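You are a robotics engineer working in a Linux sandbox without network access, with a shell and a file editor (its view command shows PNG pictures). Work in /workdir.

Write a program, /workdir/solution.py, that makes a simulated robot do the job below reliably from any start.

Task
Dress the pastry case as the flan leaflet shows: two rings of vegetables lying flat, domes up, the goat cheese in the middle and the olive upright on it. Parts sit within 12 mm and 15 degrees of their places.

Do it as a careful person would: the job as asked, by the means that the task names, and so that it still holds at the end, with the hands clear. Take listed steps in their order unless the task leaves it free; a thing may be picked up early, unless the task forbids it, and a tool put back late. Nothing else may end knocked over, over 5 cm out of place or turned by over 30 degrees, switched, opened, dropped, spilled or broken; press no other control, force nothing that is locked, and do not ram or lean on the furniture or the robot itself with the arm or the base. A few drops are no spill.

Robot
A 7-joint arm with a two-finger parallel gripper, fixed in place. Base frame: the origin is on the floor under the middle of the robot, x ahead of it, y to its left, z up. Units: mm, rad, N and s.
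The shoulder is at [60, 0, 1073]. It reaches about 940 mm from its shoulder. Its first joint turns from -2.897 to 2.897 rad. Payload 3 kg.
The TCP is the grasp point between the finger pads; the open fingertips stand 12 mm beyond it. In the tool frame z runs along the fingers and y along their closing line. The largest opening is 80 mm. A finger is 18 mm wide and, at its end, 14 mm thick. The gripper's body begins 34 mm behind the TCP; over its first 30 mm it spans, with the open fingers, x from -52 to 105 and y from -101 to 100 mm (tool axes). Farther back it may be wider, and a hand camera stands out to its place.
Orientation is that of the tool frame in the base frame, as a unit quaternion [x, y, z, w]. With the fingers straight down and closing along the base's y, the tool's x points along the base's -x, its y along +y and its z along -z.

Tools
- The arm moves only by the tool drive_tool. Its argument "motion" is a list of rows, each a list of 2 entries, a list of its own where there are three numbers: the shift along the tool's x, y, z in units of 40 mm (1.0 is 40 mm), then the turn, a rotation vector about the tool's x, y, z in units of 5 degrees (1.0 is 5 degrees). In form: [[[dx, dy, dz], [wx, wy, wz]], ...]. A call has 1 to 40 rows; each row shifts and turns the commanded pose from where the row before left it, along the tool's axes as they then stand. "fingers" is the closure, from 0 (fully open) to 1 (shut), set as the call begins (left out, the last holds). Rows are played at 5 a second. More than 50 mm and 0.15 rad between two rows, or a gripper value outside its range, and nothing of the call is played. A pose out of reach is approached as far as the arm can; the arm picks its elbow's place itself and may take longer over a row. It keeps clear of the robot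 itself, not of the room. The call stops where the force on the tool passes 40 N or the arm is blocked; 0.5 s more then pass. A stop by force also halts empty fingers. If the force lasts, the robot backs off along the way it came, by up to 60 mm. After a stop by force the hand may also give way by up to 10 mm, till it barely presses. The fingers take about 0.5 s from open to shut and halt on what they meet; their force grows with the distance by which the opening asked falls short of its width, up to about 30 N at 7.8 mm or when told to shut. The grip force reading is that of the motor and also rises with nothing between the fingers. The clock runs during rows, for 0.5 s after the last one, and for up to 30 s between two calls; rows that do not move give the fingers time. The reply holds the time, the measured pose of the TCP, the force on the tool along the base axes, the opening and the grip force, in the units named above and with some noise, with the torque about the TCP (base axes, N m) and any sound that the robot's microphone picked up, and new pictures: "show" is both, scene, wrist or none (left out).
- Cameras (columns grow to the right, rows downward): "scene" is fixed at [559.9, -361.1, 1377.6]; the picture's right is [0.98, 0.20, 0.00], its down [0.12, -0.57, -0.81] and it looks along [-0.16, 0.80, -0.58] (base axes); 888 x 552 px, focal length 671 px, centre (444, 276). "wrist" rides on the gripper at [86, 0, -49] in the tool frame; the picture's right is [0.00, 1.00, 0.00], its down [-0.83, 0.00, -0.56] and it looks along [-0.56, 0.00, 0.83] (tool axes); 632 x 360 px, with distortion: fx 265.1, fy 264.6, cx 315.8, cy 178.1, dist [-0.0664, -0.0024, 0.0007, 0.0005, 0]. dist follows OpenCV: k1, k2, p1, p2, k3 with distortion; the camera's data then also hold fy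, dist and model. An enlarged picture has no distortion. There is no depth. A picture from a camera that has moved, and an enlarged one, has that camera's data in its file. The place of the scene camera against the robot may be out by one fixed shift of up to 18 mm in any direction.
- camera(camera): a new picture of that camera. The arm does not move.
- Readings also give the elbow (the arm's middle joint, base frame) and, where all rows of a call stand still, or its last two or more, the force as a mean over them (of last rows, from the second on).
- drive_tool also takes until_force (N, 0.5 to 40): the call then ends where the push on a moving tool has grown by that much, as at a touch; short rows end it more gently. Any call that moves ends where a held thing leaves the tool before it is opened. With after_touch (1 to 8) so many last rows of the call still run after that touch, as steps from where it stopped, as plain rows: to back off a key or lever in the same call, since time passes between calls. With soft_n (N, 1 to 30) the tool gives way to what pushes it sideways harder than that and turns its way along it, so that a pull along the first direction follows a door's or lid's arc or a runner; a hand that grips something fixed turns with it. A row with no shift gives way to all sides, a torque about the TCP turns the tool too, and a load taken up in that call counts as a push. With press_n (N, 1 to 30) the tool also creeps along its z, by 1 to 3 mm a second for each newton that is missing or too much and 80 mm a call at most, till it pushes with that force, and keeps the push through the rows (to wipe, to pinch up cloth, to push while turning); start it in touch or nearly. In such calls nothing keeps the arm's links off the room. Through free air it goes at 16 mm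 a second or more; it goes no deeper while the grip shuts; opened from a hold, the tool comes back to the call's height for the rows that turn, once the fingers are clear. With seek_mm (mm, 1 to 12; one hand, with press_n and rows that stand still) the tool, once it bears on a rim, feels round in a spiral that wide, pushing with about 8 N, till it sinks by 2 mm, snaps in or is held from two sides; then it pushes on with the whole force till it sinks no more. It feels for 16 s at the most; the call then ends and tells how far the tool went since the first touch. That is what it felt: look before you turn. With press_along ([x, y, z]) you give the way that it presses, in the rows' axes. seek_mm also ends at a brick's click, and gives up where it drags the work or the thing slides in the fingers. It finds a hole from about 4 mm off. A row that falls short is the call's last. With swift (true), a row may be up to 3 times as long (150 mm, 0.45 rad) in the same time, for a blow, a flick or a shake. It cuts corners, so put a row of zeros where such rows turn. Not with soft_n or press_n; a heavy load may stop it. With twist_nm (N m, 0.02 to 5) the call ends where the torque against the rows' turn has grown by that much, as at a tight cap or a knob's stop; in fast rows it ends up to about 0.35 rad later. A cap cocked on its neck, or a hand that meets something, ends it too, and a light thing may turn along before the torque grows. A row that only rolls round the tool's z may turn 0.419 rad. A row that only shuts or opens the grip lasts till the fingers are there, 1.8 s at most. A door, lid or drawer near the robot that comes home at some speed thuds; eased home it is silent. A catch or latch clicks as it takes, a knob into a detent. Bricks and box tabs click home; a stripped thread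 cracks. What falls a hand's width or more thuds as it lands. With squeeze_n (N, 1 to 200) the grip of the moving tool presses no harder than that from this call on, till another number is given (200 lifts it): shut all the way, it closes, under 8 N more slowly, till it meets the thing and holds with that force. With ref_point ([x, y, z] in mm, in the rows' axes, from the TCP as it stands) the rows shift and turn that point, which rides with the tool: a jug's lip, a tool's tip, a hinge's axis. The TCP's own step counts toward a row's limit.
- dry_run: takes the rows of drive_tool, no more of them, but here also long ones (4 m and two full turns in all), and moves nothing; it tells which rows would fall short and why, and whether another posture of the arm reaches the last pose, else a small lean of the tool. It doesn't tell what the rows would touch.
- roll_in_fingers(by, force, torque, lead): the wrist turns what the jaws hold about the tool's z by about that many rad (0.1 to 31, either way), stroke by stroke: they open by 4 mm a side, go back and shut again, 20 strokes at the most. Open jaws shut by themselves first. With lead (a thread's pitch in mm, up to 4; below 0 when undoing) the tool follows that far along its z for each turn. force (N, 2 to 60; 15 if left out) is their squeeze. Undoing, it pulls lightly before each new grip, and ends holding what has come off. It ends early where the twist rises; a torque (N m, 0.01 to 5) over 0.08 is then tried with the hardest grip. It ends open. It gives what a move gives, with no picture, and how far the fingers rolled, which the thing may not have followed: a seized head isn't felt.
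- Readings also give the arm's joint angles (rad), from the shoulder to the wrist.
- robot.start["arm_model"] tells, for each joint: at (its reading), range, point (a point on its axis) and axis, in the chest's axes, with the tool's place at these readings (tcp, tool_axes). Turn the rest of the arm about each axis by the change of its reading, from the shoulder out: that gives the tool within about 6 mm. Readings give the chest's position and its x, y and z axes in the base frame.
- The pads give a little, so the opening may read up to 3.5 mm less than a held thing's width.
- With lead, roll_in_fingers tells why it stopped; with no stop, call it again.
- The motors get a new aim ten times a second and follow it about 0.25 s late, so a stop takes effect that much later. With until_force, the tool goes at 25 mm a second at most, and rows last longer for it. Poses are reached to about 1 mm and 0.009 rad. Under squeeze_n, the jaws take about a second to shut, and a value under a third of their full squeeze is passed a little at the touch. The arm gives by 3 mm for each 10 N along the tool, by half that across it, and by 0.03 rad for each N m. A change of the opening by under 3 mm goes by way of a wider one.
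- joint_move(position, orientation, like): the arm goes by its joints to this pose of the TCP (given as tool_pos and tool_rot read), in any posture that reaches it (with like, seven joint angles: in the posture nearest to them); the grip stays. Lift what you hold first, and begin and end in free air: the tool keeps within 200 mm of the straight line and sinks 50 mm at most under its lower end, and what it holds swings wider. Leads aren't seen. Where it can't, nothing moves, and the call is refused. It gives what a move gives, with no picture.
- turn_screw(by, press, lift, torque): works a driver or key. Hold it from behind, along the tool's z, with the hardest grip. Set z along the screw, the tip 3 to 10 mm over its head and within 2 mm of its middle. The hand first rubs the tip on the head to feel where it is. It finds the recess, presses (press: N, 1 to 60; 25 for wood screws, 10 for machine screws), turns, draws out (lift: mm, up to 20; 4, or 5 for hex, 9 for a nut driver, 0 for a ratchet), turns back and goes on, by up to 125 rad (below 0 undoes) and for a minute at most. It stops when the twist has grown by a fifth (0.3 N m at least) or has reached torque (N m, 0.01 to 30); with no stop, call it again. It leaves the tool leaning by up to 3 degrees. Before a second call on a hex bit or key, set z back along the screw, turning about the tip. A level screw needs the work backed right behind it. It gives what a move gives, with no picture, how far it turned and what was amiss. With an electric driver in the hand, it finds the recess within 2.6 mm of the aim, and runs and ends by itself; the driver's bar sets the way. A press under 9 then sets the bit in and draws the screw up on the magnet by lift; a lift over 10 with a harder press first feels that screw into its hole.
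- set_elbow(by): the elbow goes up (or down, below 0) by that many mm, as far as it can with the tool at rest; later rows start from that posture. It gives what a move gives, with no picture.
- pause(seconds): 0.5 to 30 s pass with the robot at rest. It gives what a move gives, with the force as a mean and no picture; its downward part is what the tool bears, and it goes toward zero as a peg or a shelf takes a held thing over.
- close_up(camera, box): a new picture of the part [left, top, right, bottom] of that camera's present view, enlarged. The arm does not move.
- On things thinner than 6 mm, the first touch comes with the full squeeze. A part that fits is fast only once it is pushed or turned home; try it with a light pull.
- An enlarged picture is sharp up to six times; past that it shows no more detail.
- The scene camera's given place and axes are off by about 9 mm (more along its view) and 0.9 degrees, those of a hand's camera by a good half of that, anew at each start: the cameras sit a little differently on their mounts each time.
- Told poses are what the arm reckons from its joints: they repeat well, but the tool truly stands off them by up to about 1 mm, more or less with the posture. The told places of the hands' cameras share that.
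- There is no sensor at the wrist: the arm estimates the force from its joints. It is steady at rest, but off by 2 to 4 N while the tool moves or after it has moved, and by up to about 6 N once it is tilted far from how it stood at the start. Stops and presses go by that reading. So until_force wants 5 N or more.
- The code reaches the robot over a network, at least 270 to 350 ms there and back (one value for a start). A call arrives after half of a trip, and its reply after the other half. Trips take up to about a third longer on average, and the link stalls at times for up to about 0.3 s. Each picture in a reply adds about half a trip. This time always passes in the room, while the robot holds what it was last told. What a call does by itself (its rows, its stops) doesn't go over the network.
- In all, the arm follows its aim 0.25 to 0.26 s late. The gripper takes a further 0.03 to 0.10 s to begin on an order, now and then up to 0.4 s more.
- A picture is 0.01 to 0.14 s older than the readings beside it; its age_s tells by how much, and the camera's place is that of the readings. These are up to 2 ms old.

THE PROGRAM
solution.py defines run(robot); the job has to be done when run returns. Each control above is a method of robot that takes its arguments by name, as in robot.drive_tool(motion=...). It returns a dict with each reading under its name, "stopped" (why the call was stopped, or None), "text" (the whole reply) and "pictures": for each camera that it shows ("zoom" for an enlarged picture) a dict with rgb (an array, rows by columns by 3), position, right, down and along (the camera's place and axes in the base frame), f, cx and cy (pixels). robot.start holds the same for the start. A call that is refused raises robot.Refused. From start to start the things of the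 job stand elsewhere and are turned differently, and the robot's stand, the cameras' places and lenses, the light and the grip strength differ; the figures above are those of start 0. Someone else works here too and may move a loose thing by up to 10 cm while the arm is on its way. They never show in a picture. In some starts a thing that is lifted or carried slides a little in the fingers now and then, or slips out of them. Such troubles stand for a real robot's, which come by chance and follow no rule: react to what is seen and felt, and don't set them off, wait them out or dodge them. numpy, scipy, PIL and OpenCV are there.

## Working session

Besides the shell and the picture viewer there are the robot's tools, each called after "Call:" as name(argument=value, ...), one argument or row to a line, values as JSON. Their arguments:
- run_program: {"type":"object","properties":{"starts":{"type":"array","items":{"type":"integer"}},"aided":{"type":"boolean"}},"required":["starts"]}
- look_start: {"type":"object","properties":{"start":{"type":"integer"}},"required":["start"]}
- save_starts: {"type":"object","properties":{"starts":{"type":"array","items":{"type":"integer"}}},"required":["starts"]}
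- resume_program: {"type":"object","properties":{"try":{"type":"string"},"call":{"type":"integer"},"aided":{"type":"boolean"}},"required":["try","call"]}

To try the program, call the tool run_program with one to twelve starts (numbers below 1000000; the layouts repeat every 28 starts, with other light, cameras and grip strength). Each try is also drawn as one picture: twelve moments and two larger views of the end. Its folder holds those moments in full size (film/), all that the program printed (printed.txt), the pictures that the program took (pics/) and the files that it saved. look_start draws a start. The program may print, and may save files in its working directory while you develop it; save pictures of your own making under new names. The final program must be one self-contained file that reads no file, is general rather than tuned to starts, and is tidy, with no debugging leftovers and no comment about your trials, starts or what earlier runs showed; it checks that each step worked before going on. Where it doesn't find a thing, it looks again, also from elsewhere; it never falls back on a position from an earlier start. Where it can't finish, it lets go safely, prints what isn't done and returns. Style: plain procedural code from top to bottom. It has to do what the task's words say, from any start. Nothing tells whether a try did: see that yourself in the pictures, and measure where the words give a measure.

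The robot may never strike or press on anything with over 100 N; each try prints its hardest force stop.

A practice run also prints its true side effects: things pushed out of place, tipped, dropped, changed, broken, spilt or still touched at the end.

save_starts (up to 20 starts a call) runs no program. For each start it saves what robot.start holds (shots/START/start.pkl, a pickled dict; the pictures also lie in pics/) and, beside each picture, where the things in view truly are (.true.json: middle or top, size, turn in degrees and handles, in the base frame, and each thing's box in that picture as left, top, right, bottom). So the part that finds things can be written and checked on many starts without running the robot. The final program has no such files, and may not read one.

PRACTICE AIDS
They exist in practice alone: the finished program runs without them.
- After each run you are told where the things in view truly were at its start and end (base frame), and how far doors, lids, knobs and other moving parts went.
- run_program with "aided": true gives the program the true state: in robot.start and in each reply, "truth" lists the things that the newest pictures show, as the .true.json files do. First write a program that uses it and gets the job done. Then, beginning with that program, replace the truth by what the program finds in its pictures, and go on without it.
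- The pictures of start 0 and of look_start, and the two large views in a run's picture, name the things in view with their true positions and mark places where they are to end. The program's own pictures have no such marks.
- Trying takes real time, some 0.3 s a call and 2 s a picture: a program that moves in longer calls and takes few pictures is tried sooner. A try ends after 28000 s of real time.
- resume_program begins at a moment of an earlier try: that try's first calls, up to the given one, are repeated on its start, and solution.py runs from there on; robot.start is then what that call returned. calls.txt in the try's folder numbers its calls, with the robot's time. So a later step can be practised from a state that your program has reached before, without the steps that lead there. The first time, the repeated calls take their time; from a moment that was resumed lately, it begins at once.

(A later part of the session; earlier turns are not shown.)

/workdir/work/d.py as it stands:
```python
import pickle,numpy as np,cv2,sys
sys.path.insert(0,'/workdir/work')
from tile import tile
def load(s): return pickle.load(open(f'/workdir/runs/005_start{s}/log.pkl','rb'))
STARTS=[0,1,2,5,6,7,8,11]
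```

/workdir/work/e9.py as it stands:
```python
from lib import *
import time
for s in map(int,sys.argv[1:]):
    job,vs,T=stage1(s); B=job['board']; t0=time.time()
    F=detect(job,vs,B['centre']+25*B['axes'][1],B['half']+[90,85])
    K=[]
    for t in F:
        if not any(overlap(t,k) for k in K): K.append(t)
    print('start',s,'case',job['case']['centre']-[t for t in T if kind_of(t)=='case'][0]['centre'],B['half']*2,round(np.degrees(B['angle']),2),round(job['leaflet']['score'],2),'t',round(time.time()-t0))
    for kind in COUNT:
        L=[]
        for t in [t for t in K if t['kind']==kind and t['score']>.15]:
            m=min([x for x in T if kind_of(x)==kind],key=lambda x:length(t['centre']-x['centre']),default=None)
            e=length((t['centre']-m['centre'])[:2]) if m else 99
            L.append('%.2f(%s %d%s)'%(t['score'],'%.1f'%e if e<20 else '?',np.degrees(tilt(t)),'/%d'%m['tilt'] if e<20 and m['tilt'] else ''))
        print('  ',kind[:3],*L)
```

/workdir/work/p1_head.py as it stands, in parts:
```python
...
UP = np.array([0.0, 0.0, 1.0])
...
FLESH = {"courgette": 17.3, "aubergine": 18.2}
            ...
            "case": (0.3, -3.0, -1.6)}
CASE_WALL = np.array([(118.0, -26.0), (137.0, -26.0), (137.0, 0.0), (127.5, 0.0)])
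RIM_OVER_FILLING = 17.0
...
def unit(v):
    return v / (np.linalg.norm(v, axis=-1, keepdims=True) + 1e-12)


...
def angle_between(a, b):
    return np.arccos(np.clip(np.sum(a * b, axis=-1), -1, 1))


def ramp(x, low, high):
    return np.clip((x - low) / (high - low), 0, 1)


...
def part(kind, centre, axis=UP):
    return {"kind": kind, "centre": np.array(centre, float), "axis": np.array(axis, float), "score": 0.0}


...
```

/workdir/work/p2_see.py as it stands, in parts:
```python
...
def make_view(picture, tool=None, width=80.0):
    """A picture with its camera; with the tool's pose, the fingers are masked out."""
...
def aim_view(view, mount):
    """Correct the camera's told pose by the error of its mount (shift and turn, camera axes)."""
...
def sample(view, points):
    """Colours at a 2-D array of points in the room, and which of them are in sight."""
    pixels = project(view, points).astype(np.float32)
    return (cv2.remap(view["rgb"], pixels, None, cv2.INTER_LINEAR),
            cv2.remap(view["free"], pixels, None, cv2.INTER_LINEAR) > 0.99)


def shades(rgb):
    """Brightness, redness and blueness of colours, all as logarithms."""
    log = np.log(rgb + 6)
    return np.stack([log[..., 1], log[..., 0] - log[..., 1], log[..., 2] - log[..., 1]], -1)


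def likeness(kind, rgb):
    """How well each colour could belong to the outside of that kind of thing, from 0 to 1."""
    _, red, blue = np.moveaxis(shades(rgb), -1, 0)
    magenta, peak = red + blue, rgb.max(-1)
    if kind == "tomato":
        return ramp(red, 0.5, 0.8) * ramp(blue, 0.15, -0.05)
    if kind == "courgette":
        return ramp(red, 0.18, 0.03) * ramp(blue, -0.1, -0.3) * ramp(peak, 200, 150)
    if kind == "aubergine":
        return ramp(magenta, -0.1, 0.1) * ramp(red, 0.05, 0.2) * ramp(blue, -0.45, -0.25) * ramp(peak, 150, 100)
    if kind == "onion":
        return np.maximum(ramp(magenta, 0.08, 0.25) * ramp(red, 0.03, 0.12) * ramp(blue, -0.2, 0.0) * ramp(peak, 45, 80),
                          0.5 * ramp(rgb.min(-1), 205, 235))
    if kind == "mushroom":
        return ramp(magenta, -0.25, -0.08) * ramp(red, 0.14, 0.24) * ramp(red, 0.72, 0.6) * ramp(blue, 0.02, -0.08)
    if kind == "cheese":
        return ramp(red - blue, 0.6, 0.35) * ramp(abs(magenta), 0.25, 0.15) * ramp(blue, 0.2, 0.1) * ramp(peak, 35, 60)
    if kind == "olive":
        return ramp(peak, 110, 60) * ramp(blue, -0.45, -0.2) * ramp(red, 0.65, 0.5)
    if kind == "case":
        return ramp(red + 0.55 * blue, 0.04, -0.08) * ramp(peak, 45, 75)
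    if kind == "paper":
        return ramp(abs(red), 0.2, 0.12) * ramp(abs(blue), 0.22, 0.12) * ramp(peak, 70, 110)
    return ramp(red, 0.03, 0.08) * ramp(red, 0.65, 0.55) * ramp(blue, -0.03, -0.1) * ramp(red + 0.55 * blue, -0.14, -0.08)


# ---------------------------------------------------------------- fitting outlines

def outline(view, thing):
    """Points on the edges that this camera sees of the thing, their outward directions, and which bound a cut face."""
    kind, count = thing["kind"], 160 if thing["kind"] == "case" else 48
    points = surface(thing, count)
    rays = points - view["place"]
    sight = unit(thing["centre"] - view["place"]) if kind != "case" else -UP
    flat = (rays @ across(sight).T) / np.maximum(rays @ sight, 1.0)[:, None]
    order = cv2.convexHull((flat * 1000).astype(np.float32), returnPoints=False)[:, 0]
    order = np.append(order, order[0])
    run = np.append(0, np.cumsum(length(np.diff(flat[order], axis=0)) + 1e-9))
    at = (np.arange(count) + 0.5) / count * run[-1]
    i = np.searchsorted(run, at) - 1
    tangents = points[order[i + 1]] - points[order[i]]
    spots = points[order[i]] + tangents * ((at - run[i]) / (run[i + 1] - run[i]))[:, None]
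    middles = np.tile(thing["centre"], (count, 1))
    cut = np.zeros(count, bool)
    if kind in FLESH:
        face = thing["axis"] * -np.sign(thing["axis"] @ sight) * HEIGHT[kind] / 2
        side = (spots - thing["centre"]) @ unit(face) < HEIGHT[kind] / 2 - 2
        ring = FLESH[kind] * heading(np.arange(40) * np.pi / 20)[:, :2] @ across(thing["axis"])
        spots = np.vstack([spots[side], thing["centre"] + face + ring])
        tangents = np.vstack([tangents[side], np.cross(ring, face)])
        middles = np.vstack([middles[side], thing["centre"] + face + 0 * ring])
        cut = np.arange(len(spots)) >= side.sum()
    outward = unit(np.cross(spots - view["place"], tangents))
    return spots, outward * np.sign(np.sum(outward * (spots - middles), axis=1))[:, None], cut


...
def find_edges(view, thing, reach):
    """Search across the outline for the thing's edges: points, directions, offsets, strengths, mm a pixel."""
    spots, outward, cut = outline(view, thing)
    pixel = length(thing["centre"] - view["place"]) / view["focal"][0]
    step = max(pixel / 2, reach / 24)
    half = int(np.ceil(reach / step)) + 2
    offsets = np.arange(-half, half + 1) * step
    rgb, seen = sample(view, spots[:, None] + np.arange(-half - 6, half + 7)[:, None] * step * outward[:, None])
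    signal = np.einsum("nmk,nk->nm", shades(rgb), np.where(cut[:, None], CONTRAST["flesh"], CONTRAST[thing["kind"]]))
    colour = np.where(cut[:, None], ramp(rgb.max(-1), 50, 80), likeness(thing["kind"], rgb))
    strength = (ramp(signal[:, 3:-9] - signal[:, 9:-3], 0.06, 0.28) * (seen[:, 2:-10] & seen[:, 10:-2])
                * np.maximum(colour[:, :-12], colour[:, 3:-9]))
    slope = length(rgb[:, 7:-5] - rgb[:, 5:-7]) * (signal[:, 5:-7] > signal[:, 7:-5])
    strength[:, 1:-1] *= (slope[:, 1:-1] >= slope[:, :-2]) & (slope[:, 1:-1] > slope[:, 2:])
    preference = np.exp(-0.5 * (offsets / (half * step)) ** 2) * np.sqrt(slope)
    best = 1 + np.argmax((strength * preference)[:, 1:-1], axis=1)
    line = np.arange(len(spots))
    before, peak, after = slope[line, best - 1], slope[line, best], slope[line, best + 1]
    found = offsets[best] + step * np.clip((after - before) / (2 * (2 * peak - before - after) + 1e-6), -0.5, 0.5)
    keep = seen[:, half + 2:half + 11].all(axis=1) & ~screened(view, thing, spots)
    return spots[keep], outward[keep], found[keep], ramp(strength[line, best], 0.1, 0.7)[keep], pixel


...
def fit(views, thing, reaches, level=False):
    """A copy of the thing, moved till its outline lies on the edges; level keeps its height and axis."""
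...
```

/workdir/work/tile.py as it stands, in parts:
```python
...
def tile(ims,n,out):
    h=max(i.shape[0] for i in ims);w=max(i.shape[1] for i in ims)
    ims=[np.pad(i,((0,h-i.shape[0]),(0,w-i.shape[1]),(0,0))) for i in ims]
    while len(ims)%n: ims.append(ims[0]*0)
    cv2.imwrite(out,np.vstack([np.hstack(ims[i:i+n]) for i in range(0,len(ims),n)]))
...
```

View /workdir/work/t.png

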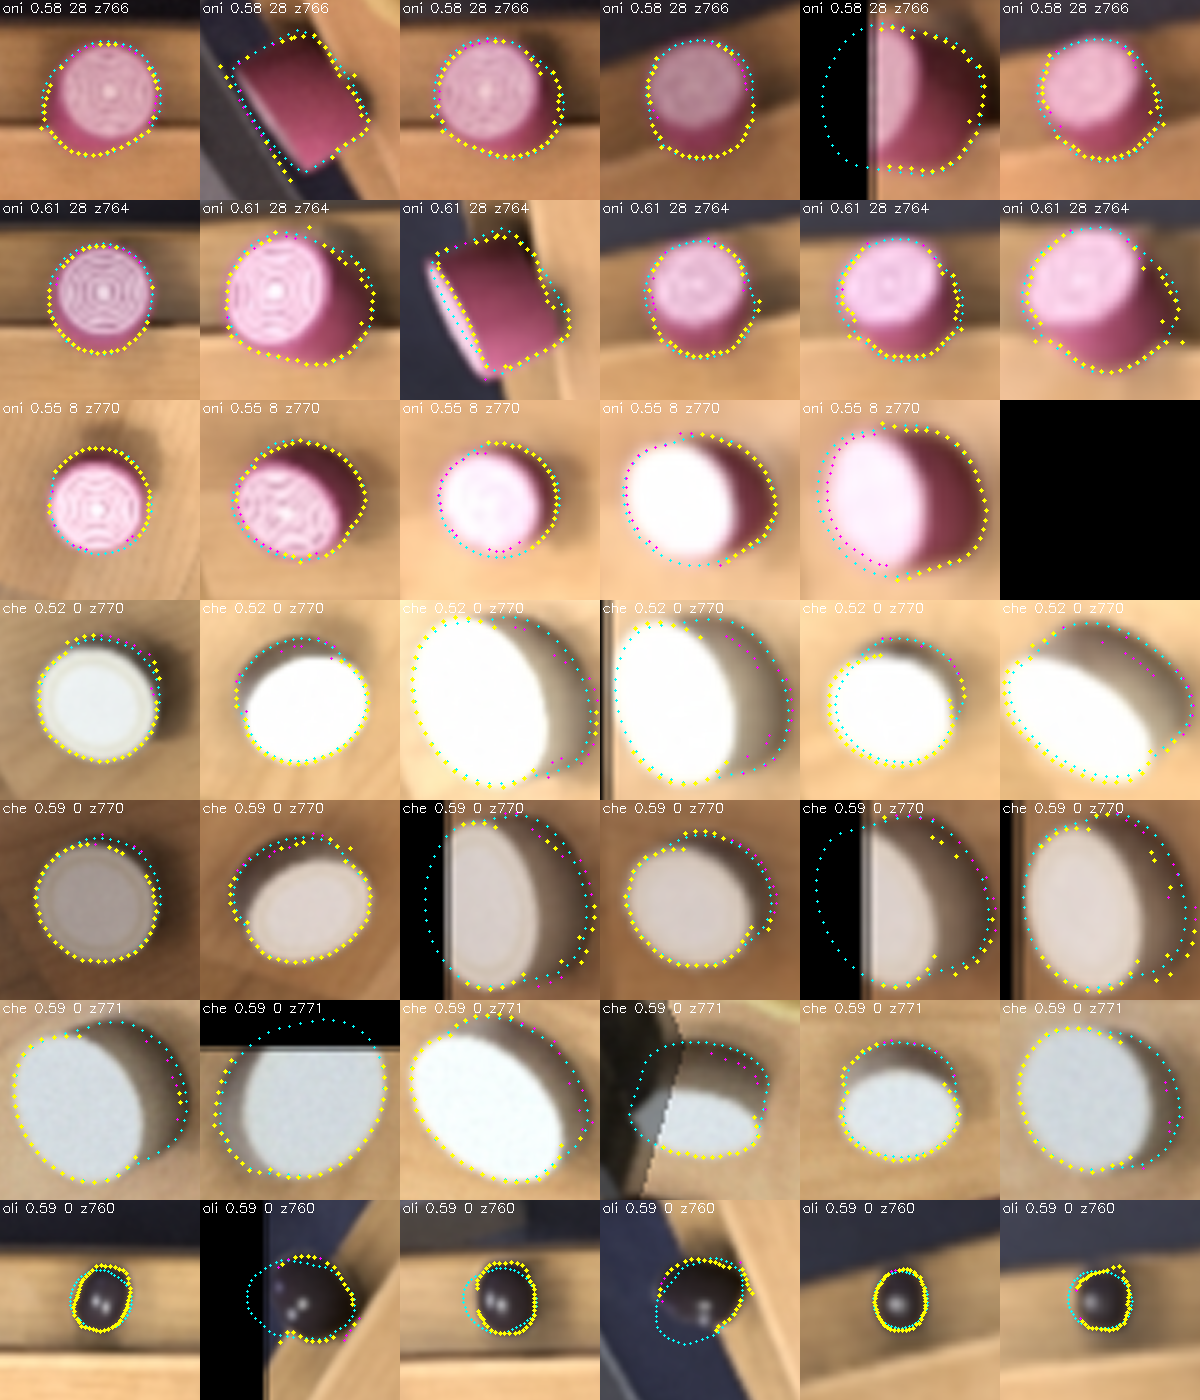

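```bash
cd /workdir/work; python - <<'E'
s=open('p1_head.py').read()
a=s.index('FLESH ='); b=s.index('CASE_WALL =')
s=s[:a]+'''FACE_RADIUS = {"courgette": 17.3, "aubergine": 18.2, "onion": 16.0, "cheese": 18.6}
# The mix of brightness, redness and blueness in which a thing, or its cut face, stands out from what is round it.
CONTRAST = {"tomato": (0, 0.8, 0), "courgette": (-0.4, -0.7, -0.2), "aubergine": (-0.4, 0, 0.4),
            "onion": (-0.15, 0.3, 0.8), "mushroom": (-0.7, 0.4, 0.4), "cheese": (0, -0.5, 1.0),
            "olive": (-0.4, 0, 0.2), "case": (0.3, -3.0, -1.6)}
FACE_CONTRAST = {"courgette": (0.8, 0, 0), "aubergine": (0.8, 0, 0), "onion": (0.6, 0, 0.6), "cheese": (0.7, 0, 0.7)}
'''+s[b:]
open('p1_head.py','w').write(s)
s=open('p2_see.py').read()
s=s.replace('if kind in FLESH','if kind in FACE_RADIUS').replace('FLESH[kind]','FACE_RADIUS[kind]')
s=s.replace('''    signal = np.einsum("nmk,nk->nm", shades(rgb), np.where(cut[:, None], CONTRAST["flesh"], CONTRAST[thing["kind"]]))
    colour = np.where(cut[:, None], ramp(rgb.max(-1), 50, 80), likeness(thing["kind"], rgb))
''','''    signal, colour = shades(rgb) @ CONTRAST[kind], likeness(kind, rgb)
    if cut.any():
        signal[cut], colour[cut] = shades(rgb[cut]) @ FACE_CONTRAST[kind], face_likeness(kind, rgb[cut])
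''').replace('''    spots, outward, cut = outline(view, thing)
''','''    kind, (spots, outward, cut) = thing["kind"], outline(view, thing)
''')
s=s.replace('''        return np.maximum(ramp(magenta, 0.08, 0.25) * ramp(red, 0.03, 0.12) * ramp(blue, -0.2, 0.0) * ramp(peak, 45, 80),
                          0.5 * ramp(rgb.min(-1), 205, 235))''','''        return ramp(magenta, 0.08, 0.25) * ramp(red, 0.03, 0.12) * ramp(blue, -0.25, -0.05) * ramp(peak, 40, 70)''')
s=s.replace('''# ---------------------------------------------------------------- fitting outlines''','''def face_likeness(kind, rgb):
    """The same for the cut face of a round, which glare may turn white."""
    _, red, blue = np.moveaxis(shades(rgb), -1, 0)
    if kind == "courgette":
        colour = ramp(red, 0.2, 0.1) * ramp(blue, -0.08, -0.2)
    elif kind == "aubergine":
        colour = ramp(red, 0.0, 0.08) * ramp(blue, -0.08, -0.2)
    elif kind == "onion":
        colour = ramp(red + blue, 0.04, 0.16) * ramp(blue, -0.12, -0.02)
    else:
        colour = ramp(red - blue, 0.35, 0.22) * ramp(abs(red + blue), 0.2, 0.12)
    return np.maximum(colour * ramp(rgb.max(-1), 50, 80), 0.55 * ramp(rgb.min(-1), 190, 220))


# ---------------------------------------------------------------- fitting outlines''')
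open('p2_see.py','w').write(s)
E
(python e9.py 0 3 4 6 8 > o1.txt &  python e9.py 9 10 12 13 > o2.txt; wait); cat o1.txt o2.txt | grep -v 'tom\|mus' | awk '/^start/{printf "\n%s %s %s %s %s\n",$1,$2,$(NF-5),$(NF-4),$(NF-3);next}{printf "%s",$0}'
cat > e13.py <<'E'
from lib import *
M=pickle.load(open('mounts.pkl','rb'))
L=pickle.load(open('../runs/006_start1/log.pkl','rb'))
ims=[]
def show(v,t,half=14):
    s=250/half; c=t['centre']; d=unit(c-v['place']); r=unit(np.cross(d,UP)); up=unit(np.cross(r,d))
    X,Y=np.meshgrid(np.arange(-half,half,1/s),np.arange(half,-half,-1/s))
    im=(255*(sample(v,c+X[...,None]*r+Y[...,None]*up)[0][...,::-1]/255)**0.6).astype('u1').copy()
    ray=outline(v,t)[0]-v['place']; q=v['place']+ray*((c-v['place'])@d/(ray@d))[:,None]-c
    for x,y in zip(q@r,q@up): cv2.circle(im,(int(round(250+x*s)),int(round(250-y*s))),2,(255,255,0),-1)
    ims.append(im[:500,:500]); print(np.degrees(angle_between(d,-UP)))
V=[]
for i in (4,8):
    v=make_view(L[i][1]); V.append(v)
    if i>7: aim_view(v,M[1])
    t=fit([v],part('olive',[662,187,772.5]),([20,15,10] if i<8 else [])+[5,3,2,1,1,1,.7,.7],level=True); print(t); show(v,t)
tile(ims,2,'t.png')
E
python e13.py
```

```text
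start 0 [858. 328.5] -44.9
   cou 0.91(1.9 0) 0.90(1.1 0) 0.89(0.8 0) 0.85(1.2 29/30)   aub 0.86(1.4 0) 0.79(0.8 0) 0.73(1.2 0) 0.69(1.2 0)   oni 0.78(0.9 30/27) 0.74(0.5 0) 0.70(1.3 0)   che 0.68(? 32) 0.25(? 12)   oli 0.65(? 0) 0.29(? 87) 0.25(? 89)
start 3 327. ] -45.07
   cou 0.90(1.8 0) 0.87(1.7 0) 0.87(1.4 25/26) 0.86(1.4 0)   aub 0.78(0.6 0) 0.75(1.2 0) 0.71(2.1 21/24) 0.70(0.6 0)   oni 0.78(0.4 0) 0.70(1.3 0) 0.70(? 0)   che 0.63(? 0)   oli 0.55(? 0) 0.32(? 87)
start 4 327. ] -45.12
   cou 0.87(1.5 0) 0.86(1.3 0) 0.85(1.6 0) 0.84(1.0 0)   aub 0.75(1.2 0) 0.72(1.2 0) 0.71(1.7 0) 0.64(1.6 0)   oni 0.79(? 0) 0.78(1.1 0) 0.74(1.3 32/32)   che 0.59(? 0)   oli 0.59(? 0) 0.18(? 15)
start 6 [858. 327.] -45.13
   cou 0.92(0.6 0) 0.92(0.7 0) 0.91(0.7 0) 0.91(0.4 0)   aub 0.82(0.5 22/24) 0.81(0.5 0) 0.80(0.8 18/20) 0.72(0.9 0)   oni 0.81(1.4 24/26) 0.76(1.1 0) 0.63(? 0)   che 0.53(? 0) 0.23(? 15)   oli 0.59(? 0) 0.24(? 89)
start 8 [856.5 325.5] -44.7
   cou 0.90(0.1 0) 0.90(0.7 0) 0.88(0.3 0) 0.88(0.5 0)   aub 0.87(1.1 0) 0.83(0.8 17/19) 0.79(1.0 0) 0.76(0.6 0)   oni 0.75(1.3 0) 0.71(1.0 0) 0.69(? 0)   che 0.59(? 0) 0.20(? 0) 0.17(? 31)   oli 0.70(? 0) 0.30(? 80) 0.16(? 0)
start 9 327. ] -45.04
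   cou 0.89(1.9 0) 0.89(1.6 0) 0.86(1.3 0) 0.85(1.4 25/27)   aub 0.82(0.8 0) 0.81(1.3 18/20) 0.70(0.7 0) 0.69(0.7 0)   oni 0.79(0.9 0) 0.76(? 0) 0.73(1.2 0)   che 0.58(? 0)   oli 0.71(? 0) 0.23(? 0) 0.22(? 81) 0.21(? 84) 0.20(? 84)
start 10 [858. 327.] -45.16
   cou 0.91(1.6 0) 0.91(0.9 0) 0.89(1.9 0) 0.86(1.6 20/22)   aub 0.84(1.6 0) 0.80(0.6 0) 0.80(0.6 0) 0.72(1.1 0)   oni 0.80(1.3 28/26) 0.79(1.4 0) 0.78(? 0)   che 0.73(? 25) 0.21(? 0)   oli 0.66(? 0) 0.42(? 87)
start 12 [858. 328.5] -45.19
   cou 0.90(1.5 0) 0.90(1.3 0) 0.90(1.5 0) 0.90(2.4 0)   aub 0.85(1.3 0) 0.83(1.1 22/24) 0.74(0.4 0) 0.64(0.4 0)   oni 0.79(0.6 0) 0.75(? 0) 0.75(0.8 0)   che 0.55(? 0) 0.20(? 18)   oli 0.64(? 0) 0.23(? 0)
start 13 [856.5 328.5] -44.96
   cou 0.91(1.1 0) 0.90(1.3 0) 0.90(1.2 0) 0.89(0.7 0)   aub 0.85(1.0 0) 0.85(1.1 0) 0.79(1.3 0) 0.78(0.7 0)   oni 0.75(? 0) 0.75(0.6 32/32) 0.73(1.3 0)   che 0.57(? 0) 0.28(? 12)   oli 0.64(? 0) 0.26(? 87){'kind': 'olive', 'centre': array([653.25, 185.1 , 772.5 ]), 'axis': array([ 0., -0.,  1.]), 'score': np.float64(0.3792280889782899)}
30.14896577062216
{'kind': 'olive', 'centre': array([660.68, 187.8 , 772.5 ]), 'axis': array([ 0., -0.,  1.]), 'score': np.float64(0.37414932713136445)}
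60.08001458490661
```

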